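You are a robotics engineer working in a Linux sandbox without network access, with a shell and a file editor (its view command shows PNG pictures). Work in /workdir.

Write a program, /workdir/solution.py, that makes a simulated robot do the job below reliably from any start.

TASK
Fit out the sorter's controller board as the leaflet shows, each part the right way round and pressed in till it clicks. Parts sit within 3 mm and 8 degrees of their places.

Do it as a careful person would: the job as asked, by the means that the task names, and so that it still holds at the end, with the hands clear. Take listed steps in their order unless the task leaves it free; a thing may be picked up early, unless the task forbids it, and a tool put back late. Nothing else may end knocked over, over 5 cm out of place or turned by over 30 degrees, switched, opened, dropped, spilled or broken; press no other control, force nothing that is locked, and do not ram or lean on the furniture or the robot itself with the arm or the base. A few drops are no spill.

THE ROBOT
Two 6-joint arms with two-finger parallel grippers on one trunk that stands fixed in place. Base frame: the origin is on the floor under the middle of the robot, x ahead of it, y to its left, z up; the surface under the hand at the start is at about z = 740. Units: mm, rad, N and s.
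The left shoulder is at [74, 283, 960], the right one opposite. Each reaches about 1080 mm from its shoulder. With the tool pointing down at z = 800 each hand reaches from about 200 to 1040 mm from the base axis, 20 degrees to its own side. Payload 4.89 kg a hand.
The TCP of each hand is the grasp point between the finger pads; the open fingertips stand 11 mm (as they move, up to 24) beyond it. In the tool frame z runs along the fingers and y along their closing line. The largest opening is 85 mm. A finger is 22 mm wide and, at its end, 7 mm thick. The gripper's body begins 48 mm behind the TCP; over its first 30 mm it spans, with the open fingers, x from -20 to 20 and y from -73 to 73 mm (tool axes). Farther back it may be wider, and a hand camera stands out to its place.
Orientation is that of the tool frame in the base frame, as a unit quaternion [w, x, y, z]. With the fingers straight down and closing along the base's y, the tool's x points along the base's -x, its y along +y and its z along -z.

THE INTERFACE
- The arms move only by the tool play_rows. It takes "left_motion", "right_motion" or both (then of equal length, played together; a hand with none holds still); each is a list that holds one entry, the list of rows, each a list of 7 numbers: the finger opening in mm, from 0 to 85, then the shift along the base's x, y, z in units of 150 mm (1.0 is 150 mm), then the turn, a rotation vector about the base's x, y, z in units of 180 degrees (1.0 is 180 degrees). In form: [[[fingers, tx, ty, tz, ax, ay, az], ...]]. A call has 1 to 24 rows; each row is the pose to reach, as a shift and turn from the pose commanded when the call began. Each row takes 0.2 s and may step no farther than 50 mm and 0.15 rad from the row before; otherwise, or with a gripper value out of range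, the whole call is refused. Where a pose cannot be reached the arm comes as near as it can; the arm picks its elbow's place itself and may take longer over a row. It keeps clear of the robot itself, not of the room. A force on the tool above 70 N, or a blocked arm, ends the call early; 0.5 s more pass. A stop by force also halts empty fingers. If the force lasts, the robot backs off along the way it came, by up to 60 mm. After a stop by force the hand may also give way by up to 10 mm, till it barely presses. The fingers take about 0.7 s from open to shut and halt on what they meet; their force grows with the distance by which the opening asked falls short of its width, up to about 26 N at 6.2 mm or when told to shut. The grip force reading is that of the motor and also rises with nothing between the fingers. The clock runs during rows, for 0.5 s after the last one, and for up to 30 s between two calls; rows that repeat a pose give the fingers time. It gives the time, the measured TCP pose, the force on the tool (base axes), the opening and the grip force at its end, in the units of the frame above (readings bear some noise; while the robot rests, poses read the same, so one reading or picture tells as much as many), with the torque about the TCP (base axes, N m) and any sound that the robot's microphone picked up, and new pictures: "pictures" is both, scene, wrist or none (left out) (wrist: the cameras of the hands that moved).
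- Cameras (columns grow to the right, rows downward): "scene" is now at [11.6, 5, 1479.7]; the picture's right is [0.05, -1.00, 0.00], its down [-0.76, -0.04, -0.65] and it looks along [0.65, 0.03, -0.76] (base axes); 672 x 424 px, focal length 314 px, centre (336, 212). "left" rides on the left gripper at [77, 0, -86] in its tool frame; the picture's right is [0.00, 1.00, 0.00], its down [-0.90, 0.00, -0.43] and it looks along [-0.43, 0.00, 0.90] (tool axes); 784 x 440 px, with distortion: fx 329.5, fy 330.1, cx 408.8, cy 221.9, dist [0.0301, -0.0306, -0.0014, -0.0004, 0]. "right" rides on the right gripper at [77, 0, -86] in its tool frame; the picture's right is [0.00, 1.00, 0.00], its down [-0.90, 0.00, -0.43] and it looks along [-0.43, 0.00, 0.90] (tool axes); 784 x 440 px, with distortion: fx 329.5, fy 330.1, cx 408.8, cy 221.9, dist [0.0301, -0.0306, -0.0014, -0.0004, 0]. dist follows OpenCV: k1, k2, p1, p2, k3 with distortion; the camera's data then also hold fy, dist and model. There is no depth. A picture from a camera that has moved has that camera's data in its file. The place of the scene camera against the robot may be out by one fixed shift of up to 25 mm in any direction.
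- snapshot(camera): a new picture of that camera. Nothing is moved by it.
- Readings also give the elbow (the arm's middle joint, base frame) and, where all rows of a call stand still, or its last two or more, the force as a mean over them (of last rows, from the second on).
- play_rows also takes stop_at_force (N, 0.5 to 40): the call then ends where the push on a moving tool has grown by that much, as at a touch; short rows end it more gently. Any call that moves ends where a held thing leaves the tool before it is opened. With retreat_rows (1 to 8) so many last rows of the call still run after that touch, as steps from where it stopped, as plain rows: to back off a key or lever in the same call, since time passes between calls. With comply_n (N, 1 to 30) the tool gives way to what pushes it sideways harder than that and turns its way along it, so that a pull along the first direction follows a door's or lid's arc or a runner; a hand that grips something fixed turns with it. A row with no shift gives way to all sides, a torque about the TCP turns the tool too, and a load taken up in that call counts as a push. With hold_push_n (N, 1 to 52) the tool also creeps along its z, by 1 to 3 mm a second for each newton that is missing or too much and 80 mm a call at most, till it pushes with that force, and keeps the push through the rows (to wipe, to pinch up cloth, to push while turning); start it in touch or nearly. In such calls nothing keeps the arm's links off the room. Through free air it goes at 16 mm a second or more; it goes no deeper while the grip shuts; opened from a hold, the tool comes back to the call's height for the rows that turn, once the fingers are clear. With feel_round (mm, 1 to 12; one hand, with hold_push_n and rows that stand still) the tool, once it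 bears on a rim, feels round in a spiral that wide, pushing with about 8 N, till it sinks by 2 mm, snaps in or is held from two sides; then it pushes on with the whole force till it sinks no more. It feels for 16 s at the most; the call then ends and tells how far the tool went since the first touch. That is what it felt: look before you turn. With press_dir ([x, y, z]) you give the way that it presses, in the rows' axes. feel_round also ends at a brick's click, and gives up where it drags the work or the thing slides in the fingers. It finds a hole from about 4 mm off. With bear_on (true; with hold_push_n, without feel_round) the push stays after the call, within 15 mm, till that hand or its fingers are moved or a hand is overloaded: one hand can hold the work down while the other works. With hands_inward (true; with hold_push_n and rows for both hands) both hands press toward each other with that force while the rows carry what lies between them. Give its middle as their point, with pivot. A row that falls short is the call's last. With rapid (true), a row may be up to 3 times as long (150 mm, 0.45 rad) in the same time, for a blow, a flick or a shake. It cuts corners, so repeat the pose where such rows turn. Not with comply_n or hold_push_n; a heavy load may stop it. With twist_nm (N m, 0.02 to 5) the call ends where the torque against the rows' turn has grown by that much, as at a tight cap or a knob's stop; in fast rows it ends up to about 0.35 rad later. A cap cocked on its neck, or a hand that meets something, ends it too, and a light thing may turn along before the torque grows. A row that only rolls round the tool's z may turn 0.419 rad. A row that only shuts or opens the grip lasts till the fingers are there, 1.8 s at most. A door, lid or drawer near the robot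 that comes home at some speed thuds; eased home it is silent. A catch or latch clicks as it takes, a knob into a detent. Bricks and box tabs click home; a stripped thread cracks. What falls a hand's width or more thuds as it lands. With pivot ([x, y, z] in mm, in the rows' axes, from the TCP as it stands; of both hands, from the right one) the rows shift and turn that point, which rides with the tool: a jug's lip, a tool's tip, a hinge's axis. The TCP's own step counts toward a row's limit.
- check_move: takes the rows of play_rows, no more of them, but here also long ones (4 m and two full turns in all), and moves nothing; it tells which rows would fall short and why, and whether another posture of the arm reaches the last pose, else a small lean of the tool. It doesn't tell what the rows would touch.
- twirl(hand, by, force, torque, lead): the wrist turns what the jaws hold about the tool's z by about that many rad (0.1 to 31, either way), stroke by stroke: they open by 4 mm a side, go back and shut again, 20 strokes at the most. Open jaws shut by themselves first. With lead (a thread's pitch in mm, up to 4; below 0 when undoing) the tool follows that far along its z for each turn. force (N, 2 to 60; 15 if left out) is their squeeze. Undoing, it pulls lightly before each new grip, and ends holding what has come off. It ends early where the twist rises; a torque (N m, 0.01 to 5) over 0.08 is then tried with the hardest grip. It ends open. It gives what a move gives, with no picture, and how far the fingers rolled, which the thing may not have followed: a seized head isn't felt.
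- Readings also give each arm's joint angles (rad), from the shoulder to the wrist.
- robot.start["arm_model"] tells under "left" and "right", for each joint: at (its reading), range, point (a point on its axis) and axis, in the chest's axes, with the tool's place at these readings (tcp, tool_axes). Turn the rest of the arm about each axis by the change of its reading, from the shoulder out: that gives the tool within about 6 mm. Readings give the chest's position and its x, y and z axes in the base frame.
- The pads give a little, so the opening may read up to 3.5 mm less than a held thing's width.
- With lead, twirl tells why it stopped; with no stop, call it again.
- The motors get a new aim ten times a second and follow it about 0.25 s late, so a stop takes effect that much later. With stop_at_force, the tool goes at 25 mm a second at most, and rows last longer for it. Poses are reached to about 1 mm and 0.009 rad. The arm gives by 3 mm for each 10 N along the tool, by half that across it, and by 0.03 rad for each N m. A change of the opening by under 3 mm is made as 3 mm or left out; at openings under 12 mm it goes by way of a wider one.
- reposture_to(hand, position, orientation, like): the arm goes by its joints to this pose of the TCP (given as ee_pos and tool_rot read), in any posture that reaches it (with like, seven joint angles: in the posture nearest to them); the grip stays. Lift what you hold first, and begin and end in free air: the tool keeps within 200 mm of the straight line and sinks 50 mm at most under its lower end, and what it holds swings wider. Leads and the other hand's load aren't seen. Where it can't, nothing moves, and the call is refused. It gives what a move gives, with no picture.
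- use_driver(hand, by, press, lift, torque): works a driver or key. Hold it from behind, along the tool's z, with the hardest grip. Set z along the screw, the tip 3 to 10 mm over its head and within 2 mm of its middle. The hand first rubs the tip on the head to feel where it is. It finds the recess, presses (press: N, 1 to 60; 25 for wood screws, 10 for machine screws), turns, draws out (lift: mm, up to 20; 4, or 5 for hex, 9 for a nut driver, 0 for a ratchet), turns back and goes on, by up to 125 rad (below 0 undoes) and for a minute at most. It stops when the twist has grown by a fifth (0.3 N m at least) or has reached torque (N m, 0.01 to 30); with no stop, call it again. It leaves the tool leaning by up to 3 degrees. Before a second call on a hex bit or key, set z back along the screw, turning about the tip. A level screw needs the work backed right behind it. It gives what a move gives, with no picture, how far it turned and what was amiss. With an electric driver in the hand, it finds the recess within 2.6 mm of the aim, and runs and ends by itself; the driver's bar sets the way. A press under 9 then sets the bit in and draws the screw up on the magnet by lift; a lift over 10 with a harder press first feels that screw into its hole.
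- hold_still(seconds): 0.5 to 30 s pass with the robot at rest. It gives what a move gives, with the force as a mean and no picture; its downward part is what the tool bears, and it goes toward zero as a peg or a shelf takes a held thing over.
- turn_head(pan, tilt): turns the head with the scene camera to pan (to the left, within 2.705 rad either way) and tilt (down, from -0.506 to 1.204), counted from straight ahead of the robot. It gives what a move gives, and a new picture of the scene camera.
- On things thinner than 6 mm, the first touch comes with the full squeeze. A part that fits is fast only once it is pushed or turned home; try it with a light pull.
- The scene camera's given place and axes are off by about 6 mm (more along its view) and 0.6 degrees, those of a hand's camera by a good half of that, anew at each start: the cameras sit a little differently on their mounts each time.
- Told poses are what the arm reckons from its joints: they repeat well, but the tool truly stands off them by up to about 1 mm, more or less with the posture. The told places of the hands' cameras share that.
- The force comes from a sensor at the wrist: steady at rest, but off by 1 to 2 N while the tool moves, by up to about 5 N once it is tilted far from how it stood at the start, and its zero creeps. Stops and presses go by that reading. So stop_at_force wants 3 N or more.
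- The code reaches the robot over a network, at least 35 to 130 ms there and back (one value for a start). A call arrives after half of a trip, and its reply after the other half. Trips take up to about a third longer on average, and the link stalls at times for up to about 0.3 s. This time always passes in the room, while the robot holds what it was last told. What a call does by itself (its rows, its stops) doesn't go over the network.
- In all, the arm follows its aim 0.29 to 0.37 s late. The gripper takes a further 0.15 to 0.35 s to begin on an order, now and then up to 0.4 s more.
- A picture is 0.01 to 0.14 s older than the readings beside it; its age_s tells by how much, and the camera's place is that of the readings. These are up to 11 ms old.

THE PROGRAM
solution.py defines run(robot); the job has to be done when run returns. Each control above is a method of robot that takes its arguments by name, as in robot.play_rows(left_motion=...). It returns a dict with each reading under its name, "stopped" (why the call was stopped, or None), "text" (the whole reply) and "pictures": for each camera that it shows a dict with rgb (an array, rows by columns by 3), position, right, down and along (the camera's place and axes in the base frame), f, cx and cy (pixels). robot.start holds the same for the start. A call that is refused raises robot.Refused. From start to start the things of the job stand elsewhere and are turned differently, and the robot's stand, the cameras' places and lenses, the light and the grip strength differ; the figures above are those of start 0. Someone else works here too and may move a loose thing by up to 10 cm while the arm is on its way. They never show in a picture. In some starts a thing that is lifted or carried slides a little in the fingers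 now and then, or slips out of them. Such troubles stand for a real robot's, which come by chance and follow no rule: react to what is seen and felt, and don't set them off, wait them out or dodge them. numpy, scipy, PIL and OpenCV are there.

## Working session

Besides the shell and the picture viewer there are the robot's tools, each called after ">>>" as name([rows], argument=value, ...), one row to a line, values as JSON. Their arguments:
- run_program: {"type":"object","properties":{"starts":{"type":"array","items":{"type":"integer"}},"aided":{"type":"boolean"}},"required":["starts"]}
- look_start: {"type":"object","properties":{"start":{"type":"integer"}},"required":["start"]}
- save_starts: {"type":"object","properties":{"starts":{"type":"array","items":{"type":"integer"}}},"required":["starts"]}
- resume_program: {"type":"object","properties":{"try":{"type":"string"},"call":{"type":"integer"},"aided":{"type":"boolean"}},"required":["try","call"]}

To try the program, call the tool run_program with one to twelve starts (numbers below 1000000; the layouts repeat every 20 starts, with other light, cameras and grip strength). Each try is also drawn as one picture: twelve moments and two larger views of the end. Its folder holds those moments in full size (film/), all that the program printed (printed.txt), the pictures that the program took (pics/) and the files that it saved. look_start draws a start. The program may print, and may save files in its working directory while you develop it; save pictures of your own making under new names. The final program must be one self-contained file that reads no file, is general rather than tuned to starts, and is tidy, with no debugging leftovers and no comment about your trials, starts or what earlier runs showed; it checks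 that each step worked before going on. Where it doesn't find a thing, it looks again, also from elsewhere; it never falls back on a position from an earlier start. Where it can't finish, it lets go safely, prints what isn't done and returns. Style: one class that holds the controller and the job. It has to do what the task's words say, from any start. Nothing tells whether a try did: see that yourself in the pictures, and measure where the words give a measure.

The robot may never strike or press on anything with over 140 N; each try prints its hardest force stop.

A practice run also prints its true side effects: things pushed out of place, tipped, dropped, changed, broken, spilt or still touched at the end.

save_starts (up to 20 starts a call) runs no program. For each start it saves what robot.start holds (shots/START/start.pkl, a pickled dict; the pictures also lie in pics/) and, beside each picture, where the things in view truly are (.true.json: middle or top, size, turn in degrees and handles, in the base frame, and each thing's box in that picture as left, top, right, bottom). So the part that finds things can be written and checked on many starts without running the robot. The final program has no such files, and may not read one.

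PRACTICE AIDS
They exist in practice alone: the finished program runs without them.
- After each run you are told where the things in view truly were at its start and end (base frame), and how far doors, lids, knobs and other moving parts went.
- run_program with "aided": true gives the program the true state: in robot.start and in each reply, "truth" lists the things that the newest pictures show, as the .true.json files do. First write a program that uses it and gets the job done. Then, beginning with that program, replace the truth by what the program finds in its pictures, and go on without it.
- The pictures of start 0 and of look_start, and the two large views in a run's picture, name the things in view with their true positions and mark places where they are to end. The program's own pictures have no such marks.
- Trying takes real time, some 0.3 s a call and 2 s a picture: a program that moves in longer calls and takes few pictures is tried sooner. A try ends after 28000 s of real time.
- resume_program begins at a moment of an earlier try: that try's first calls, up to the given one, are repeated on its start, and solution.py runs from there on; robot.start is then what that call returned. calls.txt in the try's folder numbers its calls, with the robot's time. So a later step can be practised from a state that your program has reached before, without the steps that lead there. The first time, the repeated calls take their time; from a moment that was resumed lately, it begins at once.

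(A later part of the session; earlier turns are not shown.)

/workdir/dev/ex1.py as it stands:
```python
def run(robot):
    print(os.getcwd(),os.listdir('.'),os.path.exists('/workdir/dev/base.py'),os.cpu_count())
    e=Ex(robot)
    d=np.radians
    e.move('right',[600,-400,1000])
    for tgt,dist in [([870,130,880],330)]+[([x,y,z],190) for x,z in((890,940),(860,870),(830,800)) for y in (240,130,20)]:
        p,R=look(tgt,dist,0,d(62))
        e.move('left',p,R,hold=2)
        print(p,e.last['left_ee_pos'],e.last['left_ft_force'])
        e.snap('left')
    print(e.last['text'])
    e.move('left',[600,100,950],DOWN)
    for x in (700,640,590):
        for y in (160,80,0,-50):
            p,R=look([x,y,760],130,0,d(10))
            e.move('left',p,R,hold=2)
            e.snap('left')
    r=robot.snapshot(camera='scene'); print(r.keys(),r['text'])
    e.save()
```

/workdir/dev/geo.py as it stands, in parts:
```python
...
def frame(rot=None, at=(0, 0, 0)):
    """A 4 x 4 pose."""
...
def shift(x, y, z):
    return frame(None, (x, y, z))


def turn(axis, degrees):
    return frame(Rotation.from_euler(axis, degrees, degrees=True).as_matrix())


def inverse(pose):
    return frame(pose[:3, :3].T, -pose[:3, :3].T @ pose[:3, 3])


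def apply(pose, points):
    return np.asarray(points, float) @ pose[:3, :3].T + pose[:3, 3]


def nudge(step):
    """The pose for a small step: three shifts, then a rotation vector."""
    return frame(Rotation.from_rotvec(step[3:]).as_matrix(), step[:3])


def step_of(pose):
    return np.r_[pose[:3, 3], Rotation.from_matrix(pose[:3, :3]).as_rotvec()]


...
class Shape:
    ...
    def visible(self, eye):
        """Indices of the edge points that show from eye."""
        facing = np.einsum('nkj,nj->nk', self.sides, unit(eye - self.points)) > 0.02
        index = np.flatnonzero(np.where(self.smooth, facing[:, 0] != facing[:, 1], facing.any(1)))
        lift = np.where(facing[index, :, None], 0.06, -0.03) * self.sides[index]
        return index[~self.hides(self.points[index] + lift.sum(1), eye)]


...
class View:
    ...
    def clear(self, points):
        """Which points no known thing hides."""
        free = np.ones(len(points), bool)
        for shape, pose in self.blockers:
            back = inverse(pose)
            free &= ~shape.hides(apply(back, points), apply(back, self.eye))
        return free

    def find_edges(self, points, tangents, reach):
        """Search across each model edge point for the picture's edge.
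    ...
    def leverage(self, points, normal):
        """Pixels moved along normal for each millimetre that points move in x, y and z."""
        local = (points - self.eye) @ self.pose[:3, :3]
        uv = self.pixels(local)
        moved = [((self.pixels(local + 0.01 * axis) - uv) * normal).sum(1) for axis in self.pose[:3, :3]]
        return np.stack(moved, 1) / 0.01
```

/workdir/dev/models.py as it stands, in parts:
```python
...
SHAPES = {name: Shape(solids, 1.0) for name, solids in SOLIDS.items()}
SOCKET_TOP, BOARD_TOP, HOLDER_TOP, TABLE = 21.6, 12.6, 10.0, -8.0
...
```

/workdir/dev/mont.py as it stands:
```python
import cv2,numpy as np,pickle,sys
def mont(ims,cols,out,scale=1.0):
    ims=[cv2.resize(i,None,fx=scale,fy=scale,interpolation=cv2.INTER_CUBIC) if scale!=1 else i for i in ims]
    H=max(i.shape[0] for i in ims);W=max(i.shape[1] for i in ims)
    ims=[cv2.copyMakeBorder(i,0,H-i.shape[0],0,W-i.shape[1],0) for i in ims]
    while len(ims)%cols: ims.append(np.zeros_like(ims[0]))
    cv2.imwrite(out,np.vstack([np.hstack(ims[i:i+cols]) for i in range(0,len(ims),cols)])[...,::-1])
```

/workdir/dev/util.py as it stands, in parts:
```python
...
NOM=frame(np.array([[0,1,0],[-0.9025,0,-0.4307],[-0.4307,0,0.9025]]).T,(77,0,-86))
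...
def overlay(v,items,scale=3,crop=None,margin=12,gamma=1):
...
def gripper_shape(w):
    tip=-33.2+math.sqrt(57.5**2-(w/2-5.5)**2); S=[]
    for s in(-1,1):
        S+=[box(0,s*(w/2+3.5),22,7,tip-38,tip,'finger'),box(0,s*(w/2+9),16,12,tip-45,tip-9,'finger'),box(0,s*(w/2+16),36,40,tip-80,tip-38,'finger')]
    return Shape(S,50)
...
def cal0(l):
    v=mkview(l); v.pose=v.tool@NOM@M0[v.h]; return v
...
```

View /workdir/pics/a.png

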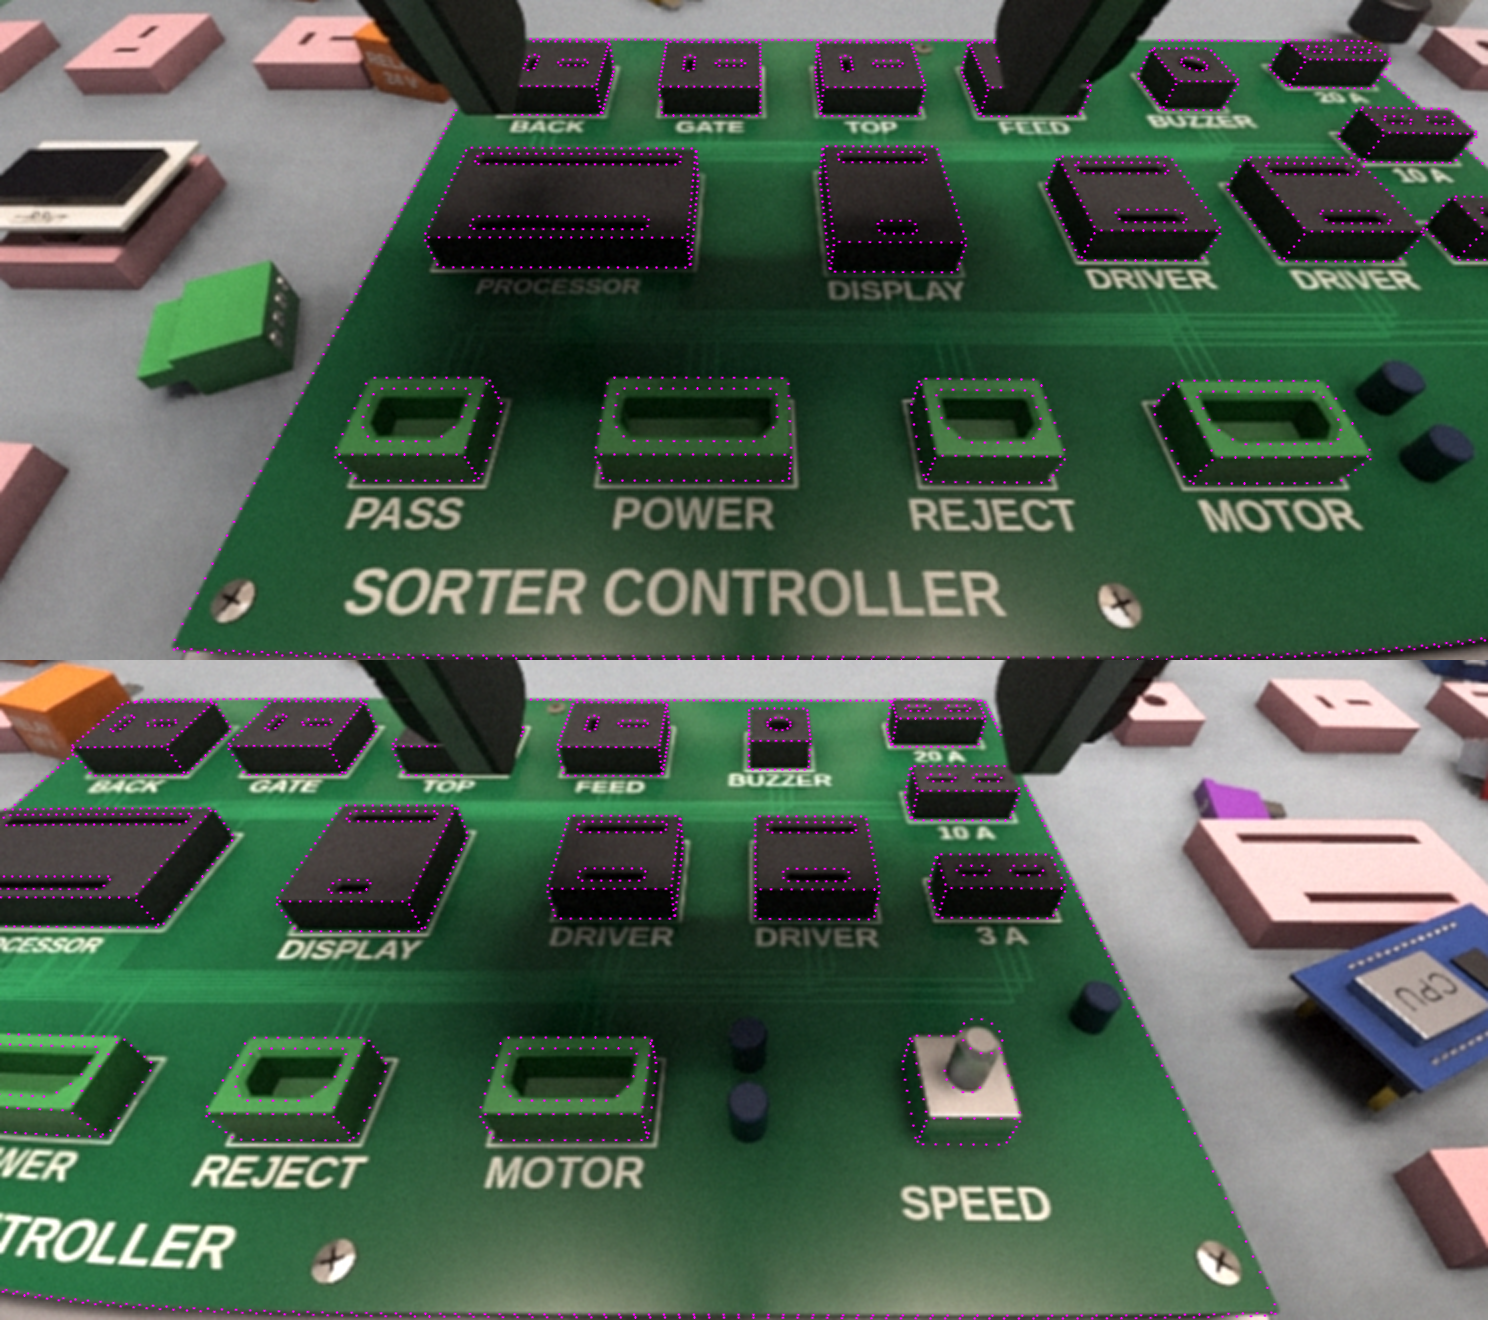

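```bash
cd /workdir; python - <<'E'
import pickle,pprint
for s in (0,7):
    d=pickle.load(open(f'shots/{s}/start.pkl','rb'))
    print([k for k in d])
    if s==0: pprint.pprint(d['arm_model'],width=200)
    print({k:v for k,v in d.items() if k not in('pictures','text','arm_model','truth')})
E
grep -v "^left\|^right\|^clock\|^chest\|^head" runs/004_start0/printed.txt | cut -c1-220 | tail -42
```

```text
['stopped', 'text', 'clock', 'left_ee_pos', 'left_tool_rot', 'left_ft_force', 'left_torque', 'left_width', 'left_grip_force', 'left_joint angles', 'left_elbow', 'right_ee_pos', 'right_tool_rot', 'right_ft_force', 'right_torque', 'right_width', 'right_grip_force', 'right_joint angles', 'right_elbow', 'chest position', 'chest axes', 'head pan, tilt', 'pictures', 'arm_model']
{'left': {'at': [-0.09861, 0.14486, 0.0, 1.68075, 1.82474, 1.57167, -0.09826],
          'axis': [[0.0, 0.0, -1.0], [-0.0984, 0.9951, 0.0], [0.0, 0.0, 0.0], [-0.0984, 0.9951, 0.0], [0.0984, -0.9951, 0.0], [0.9951, 0.0984, -0.0009], [0.001, -0.0007, 1.0]],
          'point': [[60.0, 420.0, 0.0], [73.6, 282.7, 0.0], [73.6, 282.7, 0.0], [121.8, 419.1, 420.5], [499.3, 456.4, 321.8], [511.8, 330.0, 321.8], [611.2, 340.0, 221.7]],
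          'range': [[-2.96706, 2.96706], [-1.65806, 1.95477], [0.0, 0.0], [0.03491, 2.86234], [-1.15192, 4.76475], [-2.96706, 2.96706], [-3.05433, 3.05433]],
          'slides': [False, False, False, False, False, False, False],
          'tcp': [611.0, 340.1, 79.6],
          'tool_axes': [[-1.0, -0.0003, 0.001], [-0.0003, 1.0, 0.0007], [-0.001, 0.0007, -1.0]]},
 'right': {'at': [0.06283, 0.43563, 0.0, 1.42942, 1.86523, 1.5708, 0.06248],
           'axis': [[0.0, 0.0, 1.0], [-0.0628, 0.998, 0.0], [0.0, 0.0, 0.0], [-0.0628, 0.998, 0.0], [0.0628, -0.998, 0.0], [-0.998, -0.0628, -0.0001], [0.0001, -0.0001, -1.0]],
           'point': [[60.0, -420.0, 0.0], [51.3, -282.3, 0.0], [51.3, -282.3, 0.0], [238.6, -401.8, 385.3], [613.0, -378.2, 271.6], [605.0, -251.5, 271.6], [704.8, -245.2, 171.6]],
           'range': [[-2.96706, 2.96706], [-1.65806, 1.95477], [0.0, 0.0], [0.03491, 2.86234], [-1.15192, 4.76475], [-2.96706, 2.96706], [-3.05433, 3.05433]],
           'slides': [False, False, False, False, False, False, False],
           'tcp': [704.8, -245.2, 29.6],
           'tool_axes': [[-1.0, -0.0002, -0.0001], [-0.0002, 1.0, -0.0001], [0.0001, -0.0001, -1.0]]}}
{'stopped': None, 'clock': 0.0, 'left_ee_pos': [611.1, 339.9, 1039.6], 'left_tool_rot': [-0.001, 0.0, 1.0, 0.0], 'left_ft_force': [0.0, 0.0, 0.0], 'left_torque': [0.0, 0.0, 0.0], 'left_width': 85.2, 'left_grip_force': 0.1, 'left_joint angles': [-0.098, 0.145, 0.0, 1.681, 1.824, 1.571, -0.098], 'left_elbow': [122.2, 419.0, 1380.9], 'right_ee_pos': [704.8, -245.4, 989.5], 'right_tool_rot': [0.0, 0.0, 1.0, 0.0], 'right_ft_force': [0.0, 0.0, 0.0], 'right_torque': [0.0, 0.0, 0.0], 'right_width': 85.2, 'right_grip_force': 0.0, 'right_joint angles': [0.063, 0.436, 0.0, 1.429, 1.866, 1.571, 0.063], 'right_elbow': [239.1, -402.0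, 1345.0], 'chest position': [0.1, -0.1, 960.0], 'chest axes': [[1.0, 0.0, 0.0], [0.0, 1.0, 0.0], [0.0, 0.0, 1.0]], 'head pan, tilt': [0.051, 0.86]}
['stopped', 'text', 'clock', 'left_ee_pos', 'left_tool_rot', 'left_ft_force', 'left_torque', 'left_width', 'left_grip_force', 'left_joint angles', 'left_elbow', 'right_ee_pos', 'right_tool_rot', 'right_ft_force', 'right_torque', 'right_width', 'right_grip_force', 'right_joint angles', 'right_elbow', 'chest position', 'chest axes', 'head pan, tilt', 'pictures', 'arm_model']
{'stopped': None, 'clock': 0.0, 'left_ee_pos': [541.2, 146.3, 1055.6], 'left_tool_rot': [0.0, -0.001, 1.0, 0.0], 'left_ft_force': [0.0, 0.0, 0.0], 'left_torque': [0.0, 0.0, 0.0], 'left_width': 85.1, 'left_grip_force': 0.0, 'left_joint angles': [0.272, 0.127, 0.0, 1.658, 1.787, 1.571, 0.274], 'left_elbow': [110.0, 399.0, 1382.1], 'right_ee_pos': [672.9, -342.5, 990.7], 'right_tool_rot': [0.0, -0.001, 1.0, 0.0], 'right_ft_force': [0.0, 0.0, 0.0], 'right_torque': [0.0, 0.0, 0.0], 'right_width': 85.1, 'right_grip_force': 0.0, 'right_joint angles': [-0.094, 0.319, 0.0, 1.592, 1.911, 1.571, -0.094], 'right_elbow': [194.1, -424.9, 1363.1], 'chest position': [-0.1, -0.2, 960.0], 'chest axes': [[1.0, 0.0004, 0.0], [-0.0004, 1.0, 0.0], [0.0, 0.0, 1.0]], 'head pan, tilt': [0.03, 0.876]}
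rest {'ee_pos': [420.4, 199.8, 763.5], 'ft_force': [0.2, -0.2, 0.7], 'mean force': [0.21, -0.12, 0.83], 'torque': [0.03, 0.07, 0.02], 'width': 30.0, 'grip_force': 0.1}
pre {'ee_pos': [419.7, -99.9, 772.4], 'ft_force': [0.4, -0.8, 0.1], 'mean force': [0.53, -0.23, 0.07], 'torque': [0.11, 0.05, 0.0], 'width': 0.0, 'grip_force': 21.7}
STOP stopped in row 12 (right hand): the force on the tool changed by as much as was asked; the commanded pose now lies on the row's line, as far along as the tool got
touch 0 {'ee_pos': [419.7, -99.8, 763.8], 'ft_force': [-0.2, 0.1, 0.7], 'torque': [-0.01, -0.08, 0.0], 'width': 0.0, 'grip_force': 20.9}

rest {'ee_pos': [419.7, -99.8, 763.8], 'ft_force': [0.1, -0.3, 0.1], 'mean force': [0.06, -0.37, 0.3], 'torque': [0.03, 0.0, 0.0], 'width': 0.0, 'grip_force': 21.6}
pre {'ee_pos': [420.3, -99.7, 772.3], 'ft_force': [0.0, -0.2, 0.4], 'mean force': [0.36, -0.12, 0.23], 'torque': [0.03, 0.0, -0.01], 'width': 30.0, 'grip_force': 0.0}
STOP stopped in row 11 (right hand): the force on the tool changed by as much as was asked; the commanded pose now lies on the row's line, as far along as the tool got
touch 30 {'ee_pos': [420.2, -99.6, 763.7], 'ft_force': [-0.1, -0.1, 0.5], 'torque': [0.01, -0.04, 0.01], 'width': 30.0, 'grip_force': 0.1}

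rest {'ee_pos': [420.2, -99.6, 763.7], 'ft_force': [-0.1, 0.1, 0.3], 'mean force': [-0.19, -0.17, 0.29], 'torque': [-0.01, 0.0, 0.01], 'width': 30.0, 'grip_force': 0.0}
t 46.98375844955444
t 134.7419581413269
STOP stopped in row 6 (left hand): the force on the tool changed by as much as was asked; the commanded pose now lies on the row's line, as far along as the tool got
relay grip {'ee_pos': [546.7, 346.3, 780.7], 'ft_force': [1.4, -0.3, 1.7], 'mean force': [1.14, -0.3, 1.39], 'torque': [0.02, 0.18, -0.01], 'width': 24.0, 'grip_force': 26.1}
lift {'ee_pos': [546.8, 345.8, 879.8], 'ft_force': [0.5, 0.2, 0.0], 'torque': [-0.01, 0.1, -0.01], 'width': 24.0, 'grip_force': 25.7}
STOP stopped in row 6 (left hand): the force on the tool changed by as much as was asked; the commanded pose now lies on the row's line, as far along as the tool got
t 215.78746676445007
fuse grip {'ee_pos': [779.2, 141.9, 773.1], 'ft_force': [1.0, 0.2, 1.1], 'mean force': [0.95, 0.22, 1.08], 'torque': [-0.01, 0.19, 0.01], 'width': 20.0, 'grip_force': 25.2}
lift {'ee_pos': [779.1, 141.9, 879.6], 'ft_force': [0.8, 0.0, 0.1], 'torque': [0.01, 0.16, -0.02], 'width': 20.0, 'grip_force': 25.5}
t 295.09355998039246
display grip {'ee_pos': [654.6, 264.6, 784.9], 'ft_force': [1.9, 0.4, 0.9], 'mean force': [1.54, 0.31, 0.73], 'torque': [-0.04, 0.06, 0.01], 'width': 28.8, 'grip_force': 25.6}
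lift {'ee_pos': [654.0, 264.8, 879.8], 'ft_force': [0.8, 0.1, 0.0], 'torque': [-0.01, 0.18, 0.01], 'width': 28.8, 'grip_force': 25.8}
t 369.336975812912
plugm grip {'ee_pos': [620.6, 217.5, 773.3], 'ft_force': [0.4, 0.8, 0.2], 'mean force': [0.56, 0.76, 0.64], 'torque': [-0.1, 0.11, -0.02], 'width': 20.4, 'grip_force': 25.9}
lift {'ee_pos': [619.7, 217.4, 879.9], 'ft_force': [1.0, 0.6, -0.1], 'torque': [-0.07, 0.17, -0.02], 'width': 20.4, 'grip_force': 25.5}
t 447.72164845466614
driver grip {'ee_pos': [696.8, -220.2, 772.8], 'ft_force': [-0.2, 0.0, 0.2], 'mean force': [-0.27, -0.16, 0.09], 'torque': [0.0, -0.01, 0.0], 'width': 22.0, 'grip_force': 25.5}
lift {'ee_pos': [696.6, -220.4, 879.1], 'ft_force': [-0.1, -0.5, -1.0], 'torque': [0.08, -0.02, -0.01], 'width': 22.0, 'grip_force': 25.9}
t 536.260354757309
cpu grip {'ee_pos': [616.9, -130.5, 783.0], 'ft_force': [-0.2, -0.9, 0.8], 'mean force': [-0.1, -0.86, 0.64], 'torque': [0.12, -0.03, 0.0], 'width': 26.0, 'grip_force': 26.3}
lift {'ee_pos': [616.9, -130.6, 879.1], 'ft_force': [-0.2, -0.4, -0.5], 'torque': [0.05, -0.04, -0.02], 'width': 26.0, 'grip_force': 25.9}
t 617.8002862930298
plugl grip {'ee_pos': [530.0, -215.5, 772.9], 'ft_force': [0.6, -0.1, 0.0], 'mean force': [0.52, -0.27, 0.26], 'torque': [0.01, 0.1, 0.03], 'width': 25.2, 'grip_force': 25.5}
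lift {'ee_pos': [529.3, -215.7, 879.3], 'ft_force': [0.2, -0.2, -0.5], 'torque': [0.0, 0.02, -0.01], 'width': 25.2, 'grip_force': 26.2}
t 692.5299277305603
buzzer grip {'ee_pos': [742.4, -96.7, 784.0], 'ft_force': [0.4, 0.2, 0.8], 'mean force': [0.24, 0.54, 0.85], 'torque': [-0.03, 0.06, 0.0], 'width': 17.2, 'grip_force': 25.9}
lift {'ee_pos': [742.6, -96.7, 879.2], 'ft_force': [-0.3, -0.2, -0.3], 'torque': [0.03, -0.06, -0.02], 'width': 17.2, 'grip_force': 25.6}
t 768.0405623912811
knob grip {'ee_pos': [768.8, -137.5, 779.8], 'ft_force': [0.2, -0.1, 0.3], 'mean force': [-0.38, -0.14, 0.43], 'torque': [-0.01, 0.04, -0.01], 'width': 20.0, 'grip_force': 25.6}
lift {'ee_pos': [768.9, -137.8, 879.0], 'ft_force': [0.0, -0.1, 0.4], 'torque': [0.02, 0.02, -0.01], 'width': 20.0, 'grip_force': 25.4}
t 869.4829397201538
```

```bash
cd /workdir/dev; cat > exb.py <<'E'
import sys,pickle,time
sys.path.insert(0,'/workdir/dev')
from util import *
from models import *
DOWN=frame(np.diag([-1.,1,-1]))
def fit_edges(shape,pose,views,reaches,shift_sd=3.,turn_sd=.1):
    first=pose; prior=np.diag(np.repeat([shift_sd,turn_sd],3)**-2.)
    for reach in reaches:
        centre=apply(pose,shape.middle); J,r,W=[],[],[]
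        for v in views:
            i=shape.visible(apply(inverse(pose),v.eye)); p=apply(pose,shape.points[i]); k=v.clear(p); i,p=i[k],p[k]
            if not len(i): continue
            n,d,w=v.find_edges(p,shape.tangents[i]@pose[:3,:3].T,reach); l=v.leverage(p,n)
            J.append(np.c_[l,np.cross(p-centre,l)]); r.append(d); W.append(w)
        J,r,W=np.vstack(J),np.concatenate(r),np.concatenate(W)
        off=np.r_[centre-apply(first,shape.middle),step_of(pose@inverse(first))[3:]]; dx=np.zeros(6)
        for it in range(5):
            w=.3*W/(1+((r-J@dx)/(reach*(1 if it==0 else .3)))**2)**2
            dx=np.linalg.solve((J.T*w)@J+prior,(J.T*w)@r-prior@off)
        pose=shift(*centre)@nudge(dx)@shift(*-centre)@pose
    return pose,float((W*np.exp(-(r-J@dx)**2/2)).mean())
class X:
    def __init__(s,robot):
        s.r=robot; s.last=robot.start; s.log=[]; s.gap={h:min(85.,s.last[h+'_width']) for h in('left','right')}; s.n=0
        s.K=pickle.load(open('/workdir/dev/K0.pkl','rb'))
    def tool(s,h):
        q=s.last[h+'_tool_rot'];return frame(Rotation.from_quat([q[1],q[2],q[3],q[0]]).as_matrix(),s.last[h+'_ee_pos'])
    def move(s,step=45,rest=0,gaps={},**kw):
        paths={h:kw.pop(h) for h in('left','right') if h in kw}; s.gap.update(gaps); tr={}
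        for h,path in paths.items():
            path=[path] if isinstance(path,np.ndarray) else path; t=[s.tool(h)]
            for b in path:
                a=t[-1]; dp=b[:3,3]-a[:3,3]; rv=step_of(b@inverse(a))[3:]
                n=max(1,math.ceil(max(np.linalg.norm(dp)/step,np.linalg.norm(rv)/.14)))
                t+=[frame(Rotation.from_rotvec(rv*i/n).as_matrix()@a[:3,:3],a[:3,3]+dp*i/n) for i in range(1,n+1)]
            tr[h]=t
        N=max(map(len,tr.values()))+rest
        for h in tr: tr[h]+=[tr[h][-1]]*(N-len(tr[h]))
        for k in range(0,N-1,24):
            a={h+'_motion':[[[float(s.gap[h]),*((p[:3,3]-t[k][:3,3])/150).tolist(),*(step_of(p@inverse(t[k]))[3:]/math.pi).tolist()] for p in t[k+1:k+25]]] for h,t in tr.items()}
            s.last=s.r.play_rows(**a,**kw)
            if s.last['stopped']: break
        return s.last
    def go(s,h,path,gap=None,**kw): return s.move(**{h:path},gaps={} if gap is None else {h:gap},**kw)
    def say(s,tag,h):
        r=s.last; ex={k:v for k,v in r.items() if not k.startswith(('left','right','chest','head')) and k not in('text','pictures','clock','truth') and v}
        tail=[l for l in r['text'].split('\n') if l and not l.startswith(('left','right','chest','head','clock'))]
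        print(tag,'t',r['clock'],r[h+'_ee_pos'],'F',r[h+'_ft_force'],'w',r[h+'_width'],r[h+'_grip_force'],list(ex),tail)
    def snap(s,h,tag=''):
        pic=s.r.snapshot(camera=h)['pictures'][h]; T=s.tool(h)
        l=dict(h=h,tag=tag,pic=pic,pose=(T[:3,3],T[:3,:3]),read={k:v for k,v in s.last.items() if k not in('pictures','text')}); s.log.append(l)
        v=cal0(l); o='left' if h=='right' else 'right'
        v.blockers=[(gripper_shape(s.last[h+'_width']),v.tool),(gripper_shape(s.last[o+'_width']),s.tool(o))]
        return v
    def show(s,tag,views,items,crop=160):
        s.n+=1; mont([overlay(v,items,3,crop=crop,gamma=.7) for v in views],len(views),'o_%02d_%s.png'%(s.n,tag.replace(' ','_')))
    def save(s): pickle.dump(s.log,open('log.pkl','wb'))
def down(yaw,at): return shift(*at)@turn('z',yaw)@DOWN
def camera_at(target,dist,yaw,pitch):
    R=(turn('z',yaw)@turn('y',25.51-pitch)@DOWN); c=R@NOM
    return shift(*(np.array(target)-dist*c[:3,2]-c[:3,3]))@R
E
cat > ex3.py <<'E'
import sys
sys.path.insert(0,'/workdir/dev')
from exb import *
TOP=frame(np.diag([-1.,1,-1]))
def locate(e,h,name,P,yaws):
    sh=SHAPES[name]; c=apply(P,sh.middle); V=[]
    for y in yaws:
        e.go(h,camera_at(c,190,y,25),rest=1); V.append(e.snap(h,name))
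    P,q=fit_edges(sh,P,V,[4,3,2,2,1.5]); print(name,'fit',q,np.round(apply(P,sh.middle),1)); e.show(name,V,[(sh,P)],100)
    return P
def inhand(e,h,name,g):
    v=e.snap(h,name+' own'); sh=SHAPES[name]
    P,q=fit_edges(sh,v.tool@inverse(g),[v],[6,5,4,3,2,2],1.,.04); e.show(name+' own',[v],[(sh,P)],200)
    g2=inverse(P)@v.tool; print('inhand',q,np.round(step_of(g@inverse(g2)),3)); return g2
def probe(e,h,name,T,g,offsets):
    for dx,dy in offsets:
        S=T@shift(dx,dy,0)
        e.go(h,S@shift(0,0,12)@g,rest=1); e.go(h,S@shift(0,0,9.5)@g,rest=1)
        e.go(h,S@shift(0,0,-1)@g,step=2,stop_at_force=5)
        e.say('probe %s %s part at %s'%(dx,dy,np.round((inverse(T)@e.tool(h)@inverse(g))[:3,3],2)),h)
        e.go(h,shift(0,0,10)@e.tool(h))
def press(e,h,name,T,g):
    e.go(h,T@shift(0,0,12)@g,rest=1); e.go(h,T@shift(0,0,9.5)@g,rest=1)
    e.go(h,T@shift(0,0,3)@g,step=2,stop_at_force=5); z=e.tool(h)
    for k in range(14):
        e.go(h,shift(0,0,-1)@e.tool(h),rest=1); e.say('press part at %s'%np.round((inverse(T)@e.tool(h)@inverse(g))[:3,3],2),h)
        if e.last[h+'_ft_force'][2]>32: break
    e.go(h,shift(0,0,4)@e.tool(h),rest=2); e.say('back',h)
    for k in range(3):
        e.go(h,shift(0,0,2)@e.tool(h),rest=1); e.say('pull part at %s'%np.round((inverse(T)@e.tool(h)@inverse(g))[:3,3],2),h)
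        if e.last[h+'_ft_force'][2]<-4: break
    e.go(h,e.tool(h),gap=e.last[h+'_width']+8,rest=2); e.go(h,shift(0,0,80)@e.tool(h)); v=e.snap(h,name+' done'); e.show(name+' done',[v],[(SHAPES[name],T)])
def run(robot):
    e=X(robot); home={'left':down(0,[480,330,950]),'right':down(0,[480,-300,950])}
    e.move(**home)
    h='left'; name='display'; P=locate(e,h,name,e.K[h]@shift(-205,10,10.2),(0,-60))
    g=shift(0,0,4+23.8)@turn('z',-90)@turn('z',90)@TOP
    g=min((g,turn('z',180)@g),key=lambda g:-(P@g)[1,0])
    e.go(h,[shift(0,0,60)@P@g,shift(0,0,12)@P@g],gap=38); e.go(h,P@g,step=5,stop_at_force=6); e.go(h,e.tool(h),gap=0,rest=1); e.say('grip',h)
    g=inverse(P)@e.tool(h); T=e.K[h]@shift(-22,2,SOCKET_TOP)
    e.go(h,[shift(0,0,60)@e.tool(h),T@shift(0,0,40)@g],rest=1); g=inhand(e,h,name,g)
    probe(e,h,name,T,g,[(2,0),(1.4,0),(-1.4,0),(0,1.4),(0,-1.4),(.9,0),(-.9,0),(0,.9),(0,-.9)])
    press(e,h,name,T,g); e.go(h,home[h],gap=85); e.save()
    # relay: right picks, left inserts
    A,B='right','left'; name='blue relay'; sh=SHAPES[name]
    c=[]
    for s in(1,-1):
        c.append(shift(772,-264,758)@turn('z',72)@turn('x',90*s)@shift(0,0,-8))
    V=[]
    for y in(0,60):
        e.go(A,camera_at([772,-264,758],190,y,25),rest=1); V.append(e.snap(A,name))
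    P,q=max((fit_edges(sh,P,V,[4,3,2,2,1.5]) for P in c),key=lambda t:t[1]); e.show(name,V,[(sh,P)],100); print(q)
    up=np.sign(P[2,1])
    z=np.array([0,-up,0.]); x=np.array([0,0,-1.]); gA=frame(np.array([x,np.cross(z,x),z]).T,np.array([0,0,0])+z*(3-23.8))
    print('A tool',np.round(P@gA,2))
    e.go(A,[shift(0,0,70)@P@gA,shift(0,0,15)@P@gA],gap=33); e.go(A,P@gA,step=5,stop_at_force=6); e.go(A,e.tool(A),gap=0,rest=1); e.say('grip',A)
    gA=inverse(P)@e.tool(A)
    sg=1 if A=='left' else -1
    zA=np.array([0,-sg,-1])/2**.5; xA=np.array([0,sg,-1])/2**.5; HA=frame(np.array([xA,np.cross(zA,xA),zA]).T); HA[:3,3]=np.array([450,0,880])-apply(HA@inverse(gA),[0,0,8])
    H=HA@inverse(gA); gB=shift(0,0,13+23.8)@TOP; gB=min((gB,turn('z',180)@gB),key=lambda g:(H@g)[0,0])
    e.move(**{A:[shift(0,0,90)@e.tool(A),HA],B:[H@shift(0,0,45)@gB]},gaps={B:30},rest=1); e.say('meet',A); e.say('meet',B)
    va,vb=e.snap(A,'meetA'),e.snap(B,'meetB'); H,q=fit_edges(sh,e.tool(A)@inverse(gA),[va,vb],[6,5,4,3,2,2],1.5,.05); e.show('meet',[va,vb],[(sh,H)],200)
    print(np.round(step_of(inverse(H)@e.tool(A)@inverse(gA)),3))
    e.go(B,H@shift(0,0,14)@gB); e.go(B,H@gB,step=5,stop_at_force=5); e.say('B in %s'%np.round(step_of(inverse(H@gB)@e.tool(B)),2),B)
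    e.go(B,e.tool(B),gap=0,rest=1); e.say('B grip',B); e.say('A',A); va,vb=e.snap(A,'bothA'),e.snap(B,'bothB'); e.show('both',[va,vb],[(sh,H)],260)
    gB=inverse(H)@e.tool(B)
    e.go(A,e.tool(A),gap=36,rest=1); e.say('A open',B)
    T=e.K[B]@shift(-104,52,SOCKET_TOP)
    e.move(**{A:[e.tool(A)@shift(0,0,-50),home[A]],B:[e.tool(B),e.tool(B),e.tool(B)@shift(0,0,-40),T@shift(0,0,100)@gB,T@shift(0,0,45)@gB]},rest=1); e.say('over',B)
    gB=inhand(e,B,name,gB)
    probe(e,B,name,T,gB,[(2,0),(1.4,0),(-1.4,0),(0,1.4),(0,-1.4),(.9,0),(-.9,0),(0,.9),(0,-.9)])
    press(e,B,name,T,gB); e.go(B,home[B],gap=85); e.save()
E
cp ex3.py ../solution.py
```

```text
(no output)
```

>>> run_program(starts=[0], aided=true)

```text
start 0: the program ran to its end; ended at 180 s after 149 calls; force stops 0; side effects: none; picture: runs/006_start0/film.png
truly, at the start (base frame, mm): blue relay middle [547.0, 346.0, 758.0], turned 166.0 degrees; orange relay middle [786.0, 277.0, 758.0], turned 162.0 degrees; blue relay middle [772.0, -264.0, 758.0], turned 72.0 degrees; orange relay middle [726.0, 211.0, 758.0], turned -107.0 degrees; yellow fuse middle [780.0, 142.0, 750.0], turned 133.0 degrees; red fuse middle [535.0, -262.0, 750.0], turned -121.0 degrees; purple fuse middle [683.0, -133.0, 750.0], turned 165.0 degrees; red driver board middle [768.0, 426.0, 752.0], turned -169.0 degrees; red driver board middle [697.0, -221.0, 758.0], turned 95.0 degrees; processor board middle [617.0, -131.0, 757.0], turned 110.0 degrees; display board middle [655.0, 265.0, 759.0], turned -90.0 degrees; short terminal plug middle [540.0, 398.0, 754.0], turned -60.0 degrees; long terminal plug middle [530.0, -216.0, 754.0], turned -116.0 degrees; short terminal plug middle [525.0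, -94.0, 754.0], turned 152.0 degrees; medium terminal plug middle [621.0, 218.0, 754.0], turned 22.0 degrees; black buzzer middle [743.0, -97.0, 758.0], turned 5.0 degrees
truly, at the end (base frame, mm): blue relay middle [547.0, 346.0, 758.0], turned 166.0 degrees; orange relay middle [786.0, 277.0, 758.0], turned 162.0 degrees; blue relay middle [698.0, 164.0, 778.0], turned -90.0 degrees; orange relay middle [726.0, 211.0, 758.0], turned -107.0 degrees; yellow fuse middle [780.0, 141.0, 750.0], turned 133.0 degrees; red fuse middle [536.0, -263.0, 750.0], turned -120.0 degrees; purple fuse middle [683.0, -133.0, 750.0], turned 166.0 degrees; red driver board middle [698.0, -221.0, 758.0], turned 95.0 degrees; processor board middle [617.0, -131.0, 757.0], turned 110.0 degrees; display board middle [648.0, 82.0, 772.0], turned -90.0 degrees; short terminal plug middle [540.0, 398.0, 754.0], turned -60.0 degrees; long terminal plug middle [530.0, -216.0, 754.0], turned -116.0 degrees; short terminal plug middle [526.0, -94.0, 754.0], turned 152.0 degrees; medium terminal plug middle [622.0, 218.0, 754.0], turned 22.0 degrees; black buzzer middle [743.0, -97.0, 758.0], turned 5.0 degrees; white knob middle [769.0, -138.0, 756.0], turned 172.0 degrees
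, 'stopped in row 4 (left hand)'] ["stopped in row 4 (left hand): the force on the tool changed by as much as was asked; the commanded pose now lies on the row's line, as far along as the tool got"]
probe 0 0.9 part at [0.61 0.28 6.22] t 145.4 [697.3, 164.7, 812.5] F [-0.3, -0.8, 1.5] w 20.0 25.2 ['stopped', 'stopped in row 5 (left hand)'] ["stopped in row 5 (left hand): the force on the tool changed by as much as was asked; the commanded pose now lies on the row's line, as far along as the tool got"]
probe 0 -0.9 part at [0.66 0.05 6.12] t 150.1 [696.5, 164.6, 812.4] F [1.7, -0.4, 1.9] w 20.0 25.9 ['stopped', 'stopped in row 5 (left hand)'] ["stopped in row 5 (left hand): the force on the tool changed by as much as was asked; the commanded pose now lies on the row's line, as far along as the tool got"]
press part at [0.66 0.14 7.02] t 155.5 [696.8, 164.7, 813.3] F [-1.7, -0.1, 3.1] w 20.0 26.3 [] []
press part at [0.56 0.05 6.42] t 156.6 [696.6, 164.8, 812.7] F [-0.2, -0.1, 3.2] w 20.0 26.3 [] []
press part at [0.56 0.05 6.42] t 157.7 [696.6, 164.8, 812.7] F [-0.3, 0.2, 3.1] w 20.0 25.8 [] []
press part at [ 0.56 -0.05  5.92] t 158.7 [696.5, 164.8, 812.2] F [-0.3, 0.4, 4.8] w 20.0 25.4 [] []
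press part at [ 0.46 -0.05  5.42] t 159.8 [696.5, 164.9, 811.7] F [-0.7, 0.5, 6.5] w 20.0 26.2 [] []
press part at [0.56 0.05 5.02] t 160.9 [696.6, 164.8, 811.3] F [-1.2, 0.5, 8.5] w 20.0 26.4 [] []
press part at [0.56 0.05 4.92] t 162.0 [696.6, 164.8, 811.2] F [-1.2, 0.2, 9.1] w 20.0 25.6 [] []
press part at [0.56 0.25 4.22] t 163.1 [696.8, 164.8, 810.5] F [-1.3, 0.4, 9.9] w 20.0 25.7 [] []
press part at [0.56 0.25 3.92] t 164.2 [696.8, 164.8, 810.2] F [-1.8, 0.5, 11.2] w 20.0 25.9 [] []
press part at [0.66 0.35 3.52] t 165.3 [696.9, 164.7, 809.8] F [-2.5, 0.7, 12.9] w 20.0 25.8 [] []
press part at [0.66 0.35 3.02] t 166.4 [696.9, 164.7, 809.3] F [-2.9, 0.9, 14.9] w 20.0 26.2 [] []
press part at [ 0.57  0.06 -0.18] t 167.5 [696.6, 164.8, 806.1] F [-1.0, 0.7, 9.7] w 20.0 25.3 ['heard'] ['heard: snap']
press part at [ 0.62  0.21 -0.17] t 168.6 [696.7, 164.8, 806.1] F [-2.0, 1.1, 12.4] w 20.0 25.6 [] []
press part at [ 0.62  0.21 -0.17] t 169.7 [696.7, 164.8, 806.1] F [-2.7, 1.3, 14.5] w 20.0 25.4 [] []
back t 171.0 [696.7, 164.8, 806.1] F [-0.5, 0.5, 5.8] w 20.0 26.4 [] []
pull part at [ 0.62  0.21 -0.17] t 172.1 [696.7, 164.8, 806.1] F [0.6, 0.4, 1.6] w 20.0 25.9 [] []
pull part at [ 0.62  0.21 -0.17] t 173.2 [696.7, 164.8, 806.1] F [1.3, 0.1, -4.1] w 20.0 25.9 [] []
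```

```bash
cd /workdir/runs/006_start0; sed 's/the force on the tool changed.*//; s/\[.stopped., .stopped in row [0-9]* ([a-z]* hand).\]//' printed.txt | cut -c1-200 | head -64; cd /workdir/dev; cat > sheet.py <<'E'
import sys,glob,cv2,numpy as np
fs=sys.argv[2:]; W=1560; rows=[];cur=[];w=0
for f in fs:
    im=cv2.imread(f); s=float(sys.argv[1])/im.shape[0]; im=cv2.resize(im,None,fx=s,fy=s,interpolation=cv2.INTER_AREA)[:,:W].copy()
    cv2.putText(im,f.split('/')[-1][:-4],(3,12),0,.42,(0,255,255))
    if w+im.shape[1]>W: rows.append(cur);cur=[];w=0
    cur.append(im);w+=im.shape[1]
rows.append(cur)
rows=[np.hstack(r) for r in rows]; cv2.imwrite('/workdir/pics/a.png',np.vstack([cv2.copyMakeBorder(r,0,0,0,W-r.shape[1],0) for r in rows]))
E
python sheet.py 380 ../runs/006_start0/o_*.png
```

```text
display fit 0.8747579939135227 [655.  265.5 758.1]
grip t 11.2 [654.8, 265.7, 783.7] F [0.5, 0.1, 0.3] w 28.8 25.1 [] []
inhand 0.6762391472259893 [ 0.01  -0.055  0.143  0.002 -0.009  0.005]
probe 2 0 part at [ 2.86 -0.08  7.58] t 17.2 [647.1, 79.5, 804.5] F [0.2, 0.2, 0.9] w 28.8 26.2  ["stopped in row 5 (left hand): 
probe 1.4 0 part at [0.96 0.01 6.87] t 21.7 [647.2, 81.4, 803.8] F [-0.1, -0.1, 1.0] w 28.8 25.7  ["stopped in row 5 (left hand): 
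probe -1.4 0 part at [-1.1  -0.05  6.77] t 26.2 [647.1, 83.5, 803.7] F [0.4, -0.9, 1.5] w 28.8 26.2  ["stopped in row 4 (left hand): 
probe 0 1.4 part at [ 0.5  -0.1   7.97] t 30.5 [647.2, 81.9, 804.9] F [-2.7, -0.2, 1.3] w 28.8 25.9  ["stopped in row 3 (left hand): 
probe 0 -1.4 part at [ 0.26 -0.03  6.57] t 35.1 [647.0, 82.1, 803.5] F [3.2, 0.6, 1.3] w 28.8 25.9  ["stopped in row 5 (left hand): 
probe 0.9 0 part at [ 1.3  -0.15  7.07] t 39.6 [647.0, 81.1, 804.0] F [0.4, 0.1, 1.1] w 28.8 25.5  ["stopped in row 5 (left hand): 
probe -0.9 0 part at [-0.6  -0.15  6.67] t 44.2 [647.0, 83.0, 803.6] F [0.9, -0.3, 1.2] w 28.8 25.7  ["stopped in row 5 (left hand): 
probe 0 0.9 part at [-0.43 -0.05  7.88] t 48.4 [647.1, 82.6, 804.8] F [-0.4, 0.0, -0.3] w 28.8 26.2  ["stopped in row 3 (left hand): 
probe 0 -0.9 part at [0.37 0.06 6.18] t 53.1 [647.2, 81.8, 803.1] F [0.8, 0.2, 2.1] w 28.8 25.9  ["stopped in row 6 (left hand): 
press part at [-0.32  0.01  6.58] t 58.9 [647.2, 82.6, 803.5] F [0.2, 0.1, 3.0] w 28.8 25.7 [] []
press part at [-0.32  0.01  6.28] t 60.0 [647.2, 82.6, 803.2] F [-0.4, 0.3, 4.8] w 28.8 25.7 [] []
press part at [-0.22  0.01  6.08] t 61.0 [647.2, 82.5, 803.0] F [-0.7, 0.3, 6.8] w 28.8 25.9 [] []
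press part at [-0.02  0.02  5.58] t 62.1 [647.2, 82.3, 802.5] F [-1.9, 0.5, 8.5] w 28.8 25.9 [] []
press part at [-0.02  0.02  5.48] t 63.2 [647.2, 82.3, 802.4] F [-1.5, 0.8, 9.1] w 28.8 25.8 [] []
press part at [0.08 0.22 4.48] t 64.3 [647.4, 82.2, 801.4] F [-1.8, 0.4, 9.9] w 28.8 24.9 [] []
press part at [0.18 0.22 4.18] t 65.4 [647.4, 82.1, 801.1] F [-2.0, 0.6, 11.1] w 28.8 25.9 [] []
press part at [ 0.18 -0.08  4.08] t 66.5 [647.1, 82.1, 801.0] F [-2.6, 0.8, 12.9] w 28.8 26.5 [] []
press part at [0.28 0.02 3.88] t 67.6 [647.2, 82.0, 800.8] F [-2.8, 1.1, 13.2] w 28.8 26.0 [] []
press part at [0.36 0.02 3.17] t 68.8 [647.2, 82.0, 800.1] F [-2.5, -1.0, 15.4] w 28.8 26.3 [] []
press part at [ 0.38  0.12 -0.12] t 69.8 [647.3, 81.9, 796.8] F [-1.8, 0.7, 11.0] w 28.8 25.9 ['heard'] ['heard: snap']
press part at [ 0.36  0.2  -0.33] t 70.9 [647.3, 82.0, 796.6] F [-1.6, -1.2, 13.1] w 28.8 26.4 [] []
press part at [ 0.28  0.12 -0.42] t 72.0 [647.3, 82.0, 796.5] F [-2.1, 1.1, 13.5] w 28.8 25.7 [] []
press part at [ 0.29  0.12 -0.62] t 73.1 [647.3, 82.0, 796.3] F [-2.4, 1.8, 15.3] w 28.8 26.0 [] []
back t 74.4 [647.5, 82.3, 796.3] F [-0.6, 0.4, 7.0] w 28.8 25.4 [] []
pull part at [ 0.02  0.28 -0.62] t 75.5 [647.5, 82.3, 796.3] F [0.8, -0.2, 3.3] w 28.8 26.1 [] []
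pull part at [ 0.02  0.28 -0.52] t 76.6 [647.5, 82.3, 796.4] F [1.3, -0.1, -1.8] w 28.8 26.2 [] []
pull part at [-0.15  0.28 -0.42] t 77.7 [647.5, 82.4, 796.5] F [1.8, -0.4, -7.7] w 28.8 25.8 [] []
0.7218998596419659
A tool [[-9.5000e-01  3.1000e-01  2.0000e-02  7.6404e+02]
 [ 3.1000e-01  9.5000e-01  1.0000e-02 -2.6186e+02]
 [-2.0000e-02  1.0000e-02 -1.0000e+00  7.7895e+02]
 [ 0.0000e+00  0.0000e+00  0.0000e+00  1.0000e+00]]
grip t 95.3 [764.2, -261.9, 778.9] F [-0.4, -0.2, 0.8] w 24.0 25.6 [] []
meet t 99.6 [449.3, -20.3, 888.7] F [0.9, -1.1, 1.4] w 24.0 25.2 [] []
meet t 99.6 [450.1, 52.8, 931.9] F [2.0, -0.2, 1.0] w 29.6 0.0 [] []
[-0.118 -0.137 -0.001 -0.06   0.017  0.028]
B in [-0.26  0.25  0.26  0.01  0.   -0.  ] t 102.1 [450.0, 21.6, 898.3] F [2.9, -0.5, 1.0] w 29.6 0.1 [] []
B grip t 103.6 [450.0, 21.6, 898.3] F [2.4, -0.4, 1.6] w 20.4 25.6 [] []
A t 103.6 [449.4, -20.3, 888.6] F [0.8, -0.5, 0.8] w 24.0 25.6 [] []
A open t 105.3 [450.0, 21.6, 898.2] F [2.3, 0.0, 1.3] w 20.4 26.1 [] []
over t 109.8 [696.6, 164.7, 851.6] F [0.6, 0.0, 0.6] w 20.4 25.7 [] []
inhand 0.7659872195908926 [-0.563 -0.388 -0.049 -0.018  0.024 -0.004]
probe 2 0 part at [1.77 0.24 7.02] t 113.5 [696.9, 163.7, 813.3] F [0.2, 0.0, 2.0] w 20.4 26.0  ["stopped in row 5 (left hand): 
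probe 1.4 0 part at [0.71 0.29 5.82] t 118.2 [697.0, 164.5, 812.1] F [0.5, -0.7, 1.7] w 20.4 25.5  ["stopped in row 5 (left hand): 
probe -1.4 0 part at [-1.79 -0.21  6.92] t 122.7 [696.5, 167.0, 813.2] F [1.3, -0.2, 1.1] w 20.4 25.5  ["stopped in row 5 (left hand): 
probe 0 1.4 part at [0.61 0.49 7.32] t 126.9 [697.2, 164.8, 813.6] F [-1.7, 0.1, 1.1] w 20.4 25.7  ["stopped in row 3 (left hand): 
probe 0 -1.4 part at [0.82 0.2  5.63] t 131.7 [696.7, 164.8, 811.9] F [0.8, 0.0, 1.8] w 20.0 25.6  ["stopped in row 6 (left hand): 
probe 0.9 0 part at [ 0.56 -0.06  5.62] t 136.3 [696.6, 164.7, 811.9] F [0.6, -0.1, 2.1] w 20.0 26.2  ["stopped in row 5 (left hand): 
probe -0.9 0 part at [-1.23  0.14  7.03] t 140.8 [696.8, 166.8, 813.3] F [0.9, -0.5, 1.6] w 20.0 25.6  ["stopped in row 4 (left hand): 
probe 0 0.9 part at [0.61 0.28 6.22] t 145.4 [697.3, 164.7, 812.5] F [-0.3, -0.8, 1.5] w 20.0 25.2  ["stopped in row 5 (left hand): 
probe 0 -0.9 part at [0.66 0.05 6.12] t 150.1 [696.5, 164.6, 812.4] F [1.7, -0.4, 1.9] w 20.0 25.9  ["stopped in row 5 (left hand): 
press part at [0.66 0.14 7.02] t 155.5 [696.8, 164.7, 813.3] F [-1.7, -0.1, 3.1] w 20.0 26.3 [] []
press part at [0.56 0.05 6.42] t 156.6 [696.6, 164.8, 812.7] F [-0.2, -0.1, 3.2] w 20.0 26.3 [] []
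press part at [0.56 0.05 6.42] t 157.7 [696.6, 164.8, 812.7] F [-0.3, 0.2, 3.1] w 20.0 25.8 [] []
press part at [ 0.56 -0.05  5.92] t 158.7 [696.5, 164.8, 812.2] F [-0.3, 0.4, 4.8] w 20.0 25.4 [] []
press part at [ 0.46 -0.05  5.42] t 159.8 [696.5, 164.9, 811.7] F [-0.7, 0.5, 6.5] w 20.0 26.2 [] []
press part at [0.56 0.05 5.02] t 160.9 [696.6, 164.8, 811.3] F [-1.2, 0.5, 8.5] w 20.0 26.4 [] []
press part at [0.56 0.05 4.92] t 162.0 [696.6, 164.8, 811.2] F [-1.2, 0.2, 9.1] w 20.0 25.6 [] []
press part at [0.56 0.25 4.22] t 163.1 [696.8, 164.8, 810.5] F [-1.3, 0.4, 9.9] w 20.0 25.7 [] []
press part at [0.56 0.25 3.92] t 164.2 [696.8, 164.8, 810.2] F [-1.8, 0.5, 11.2] w 20.0 25.9 [] []
press part at [0.66 0.35 3.52] t 165.3 [696.9, 164.7, 809.8] F [-2.5, 0.7, 12.9] w 20.0 25.8 [] []
```

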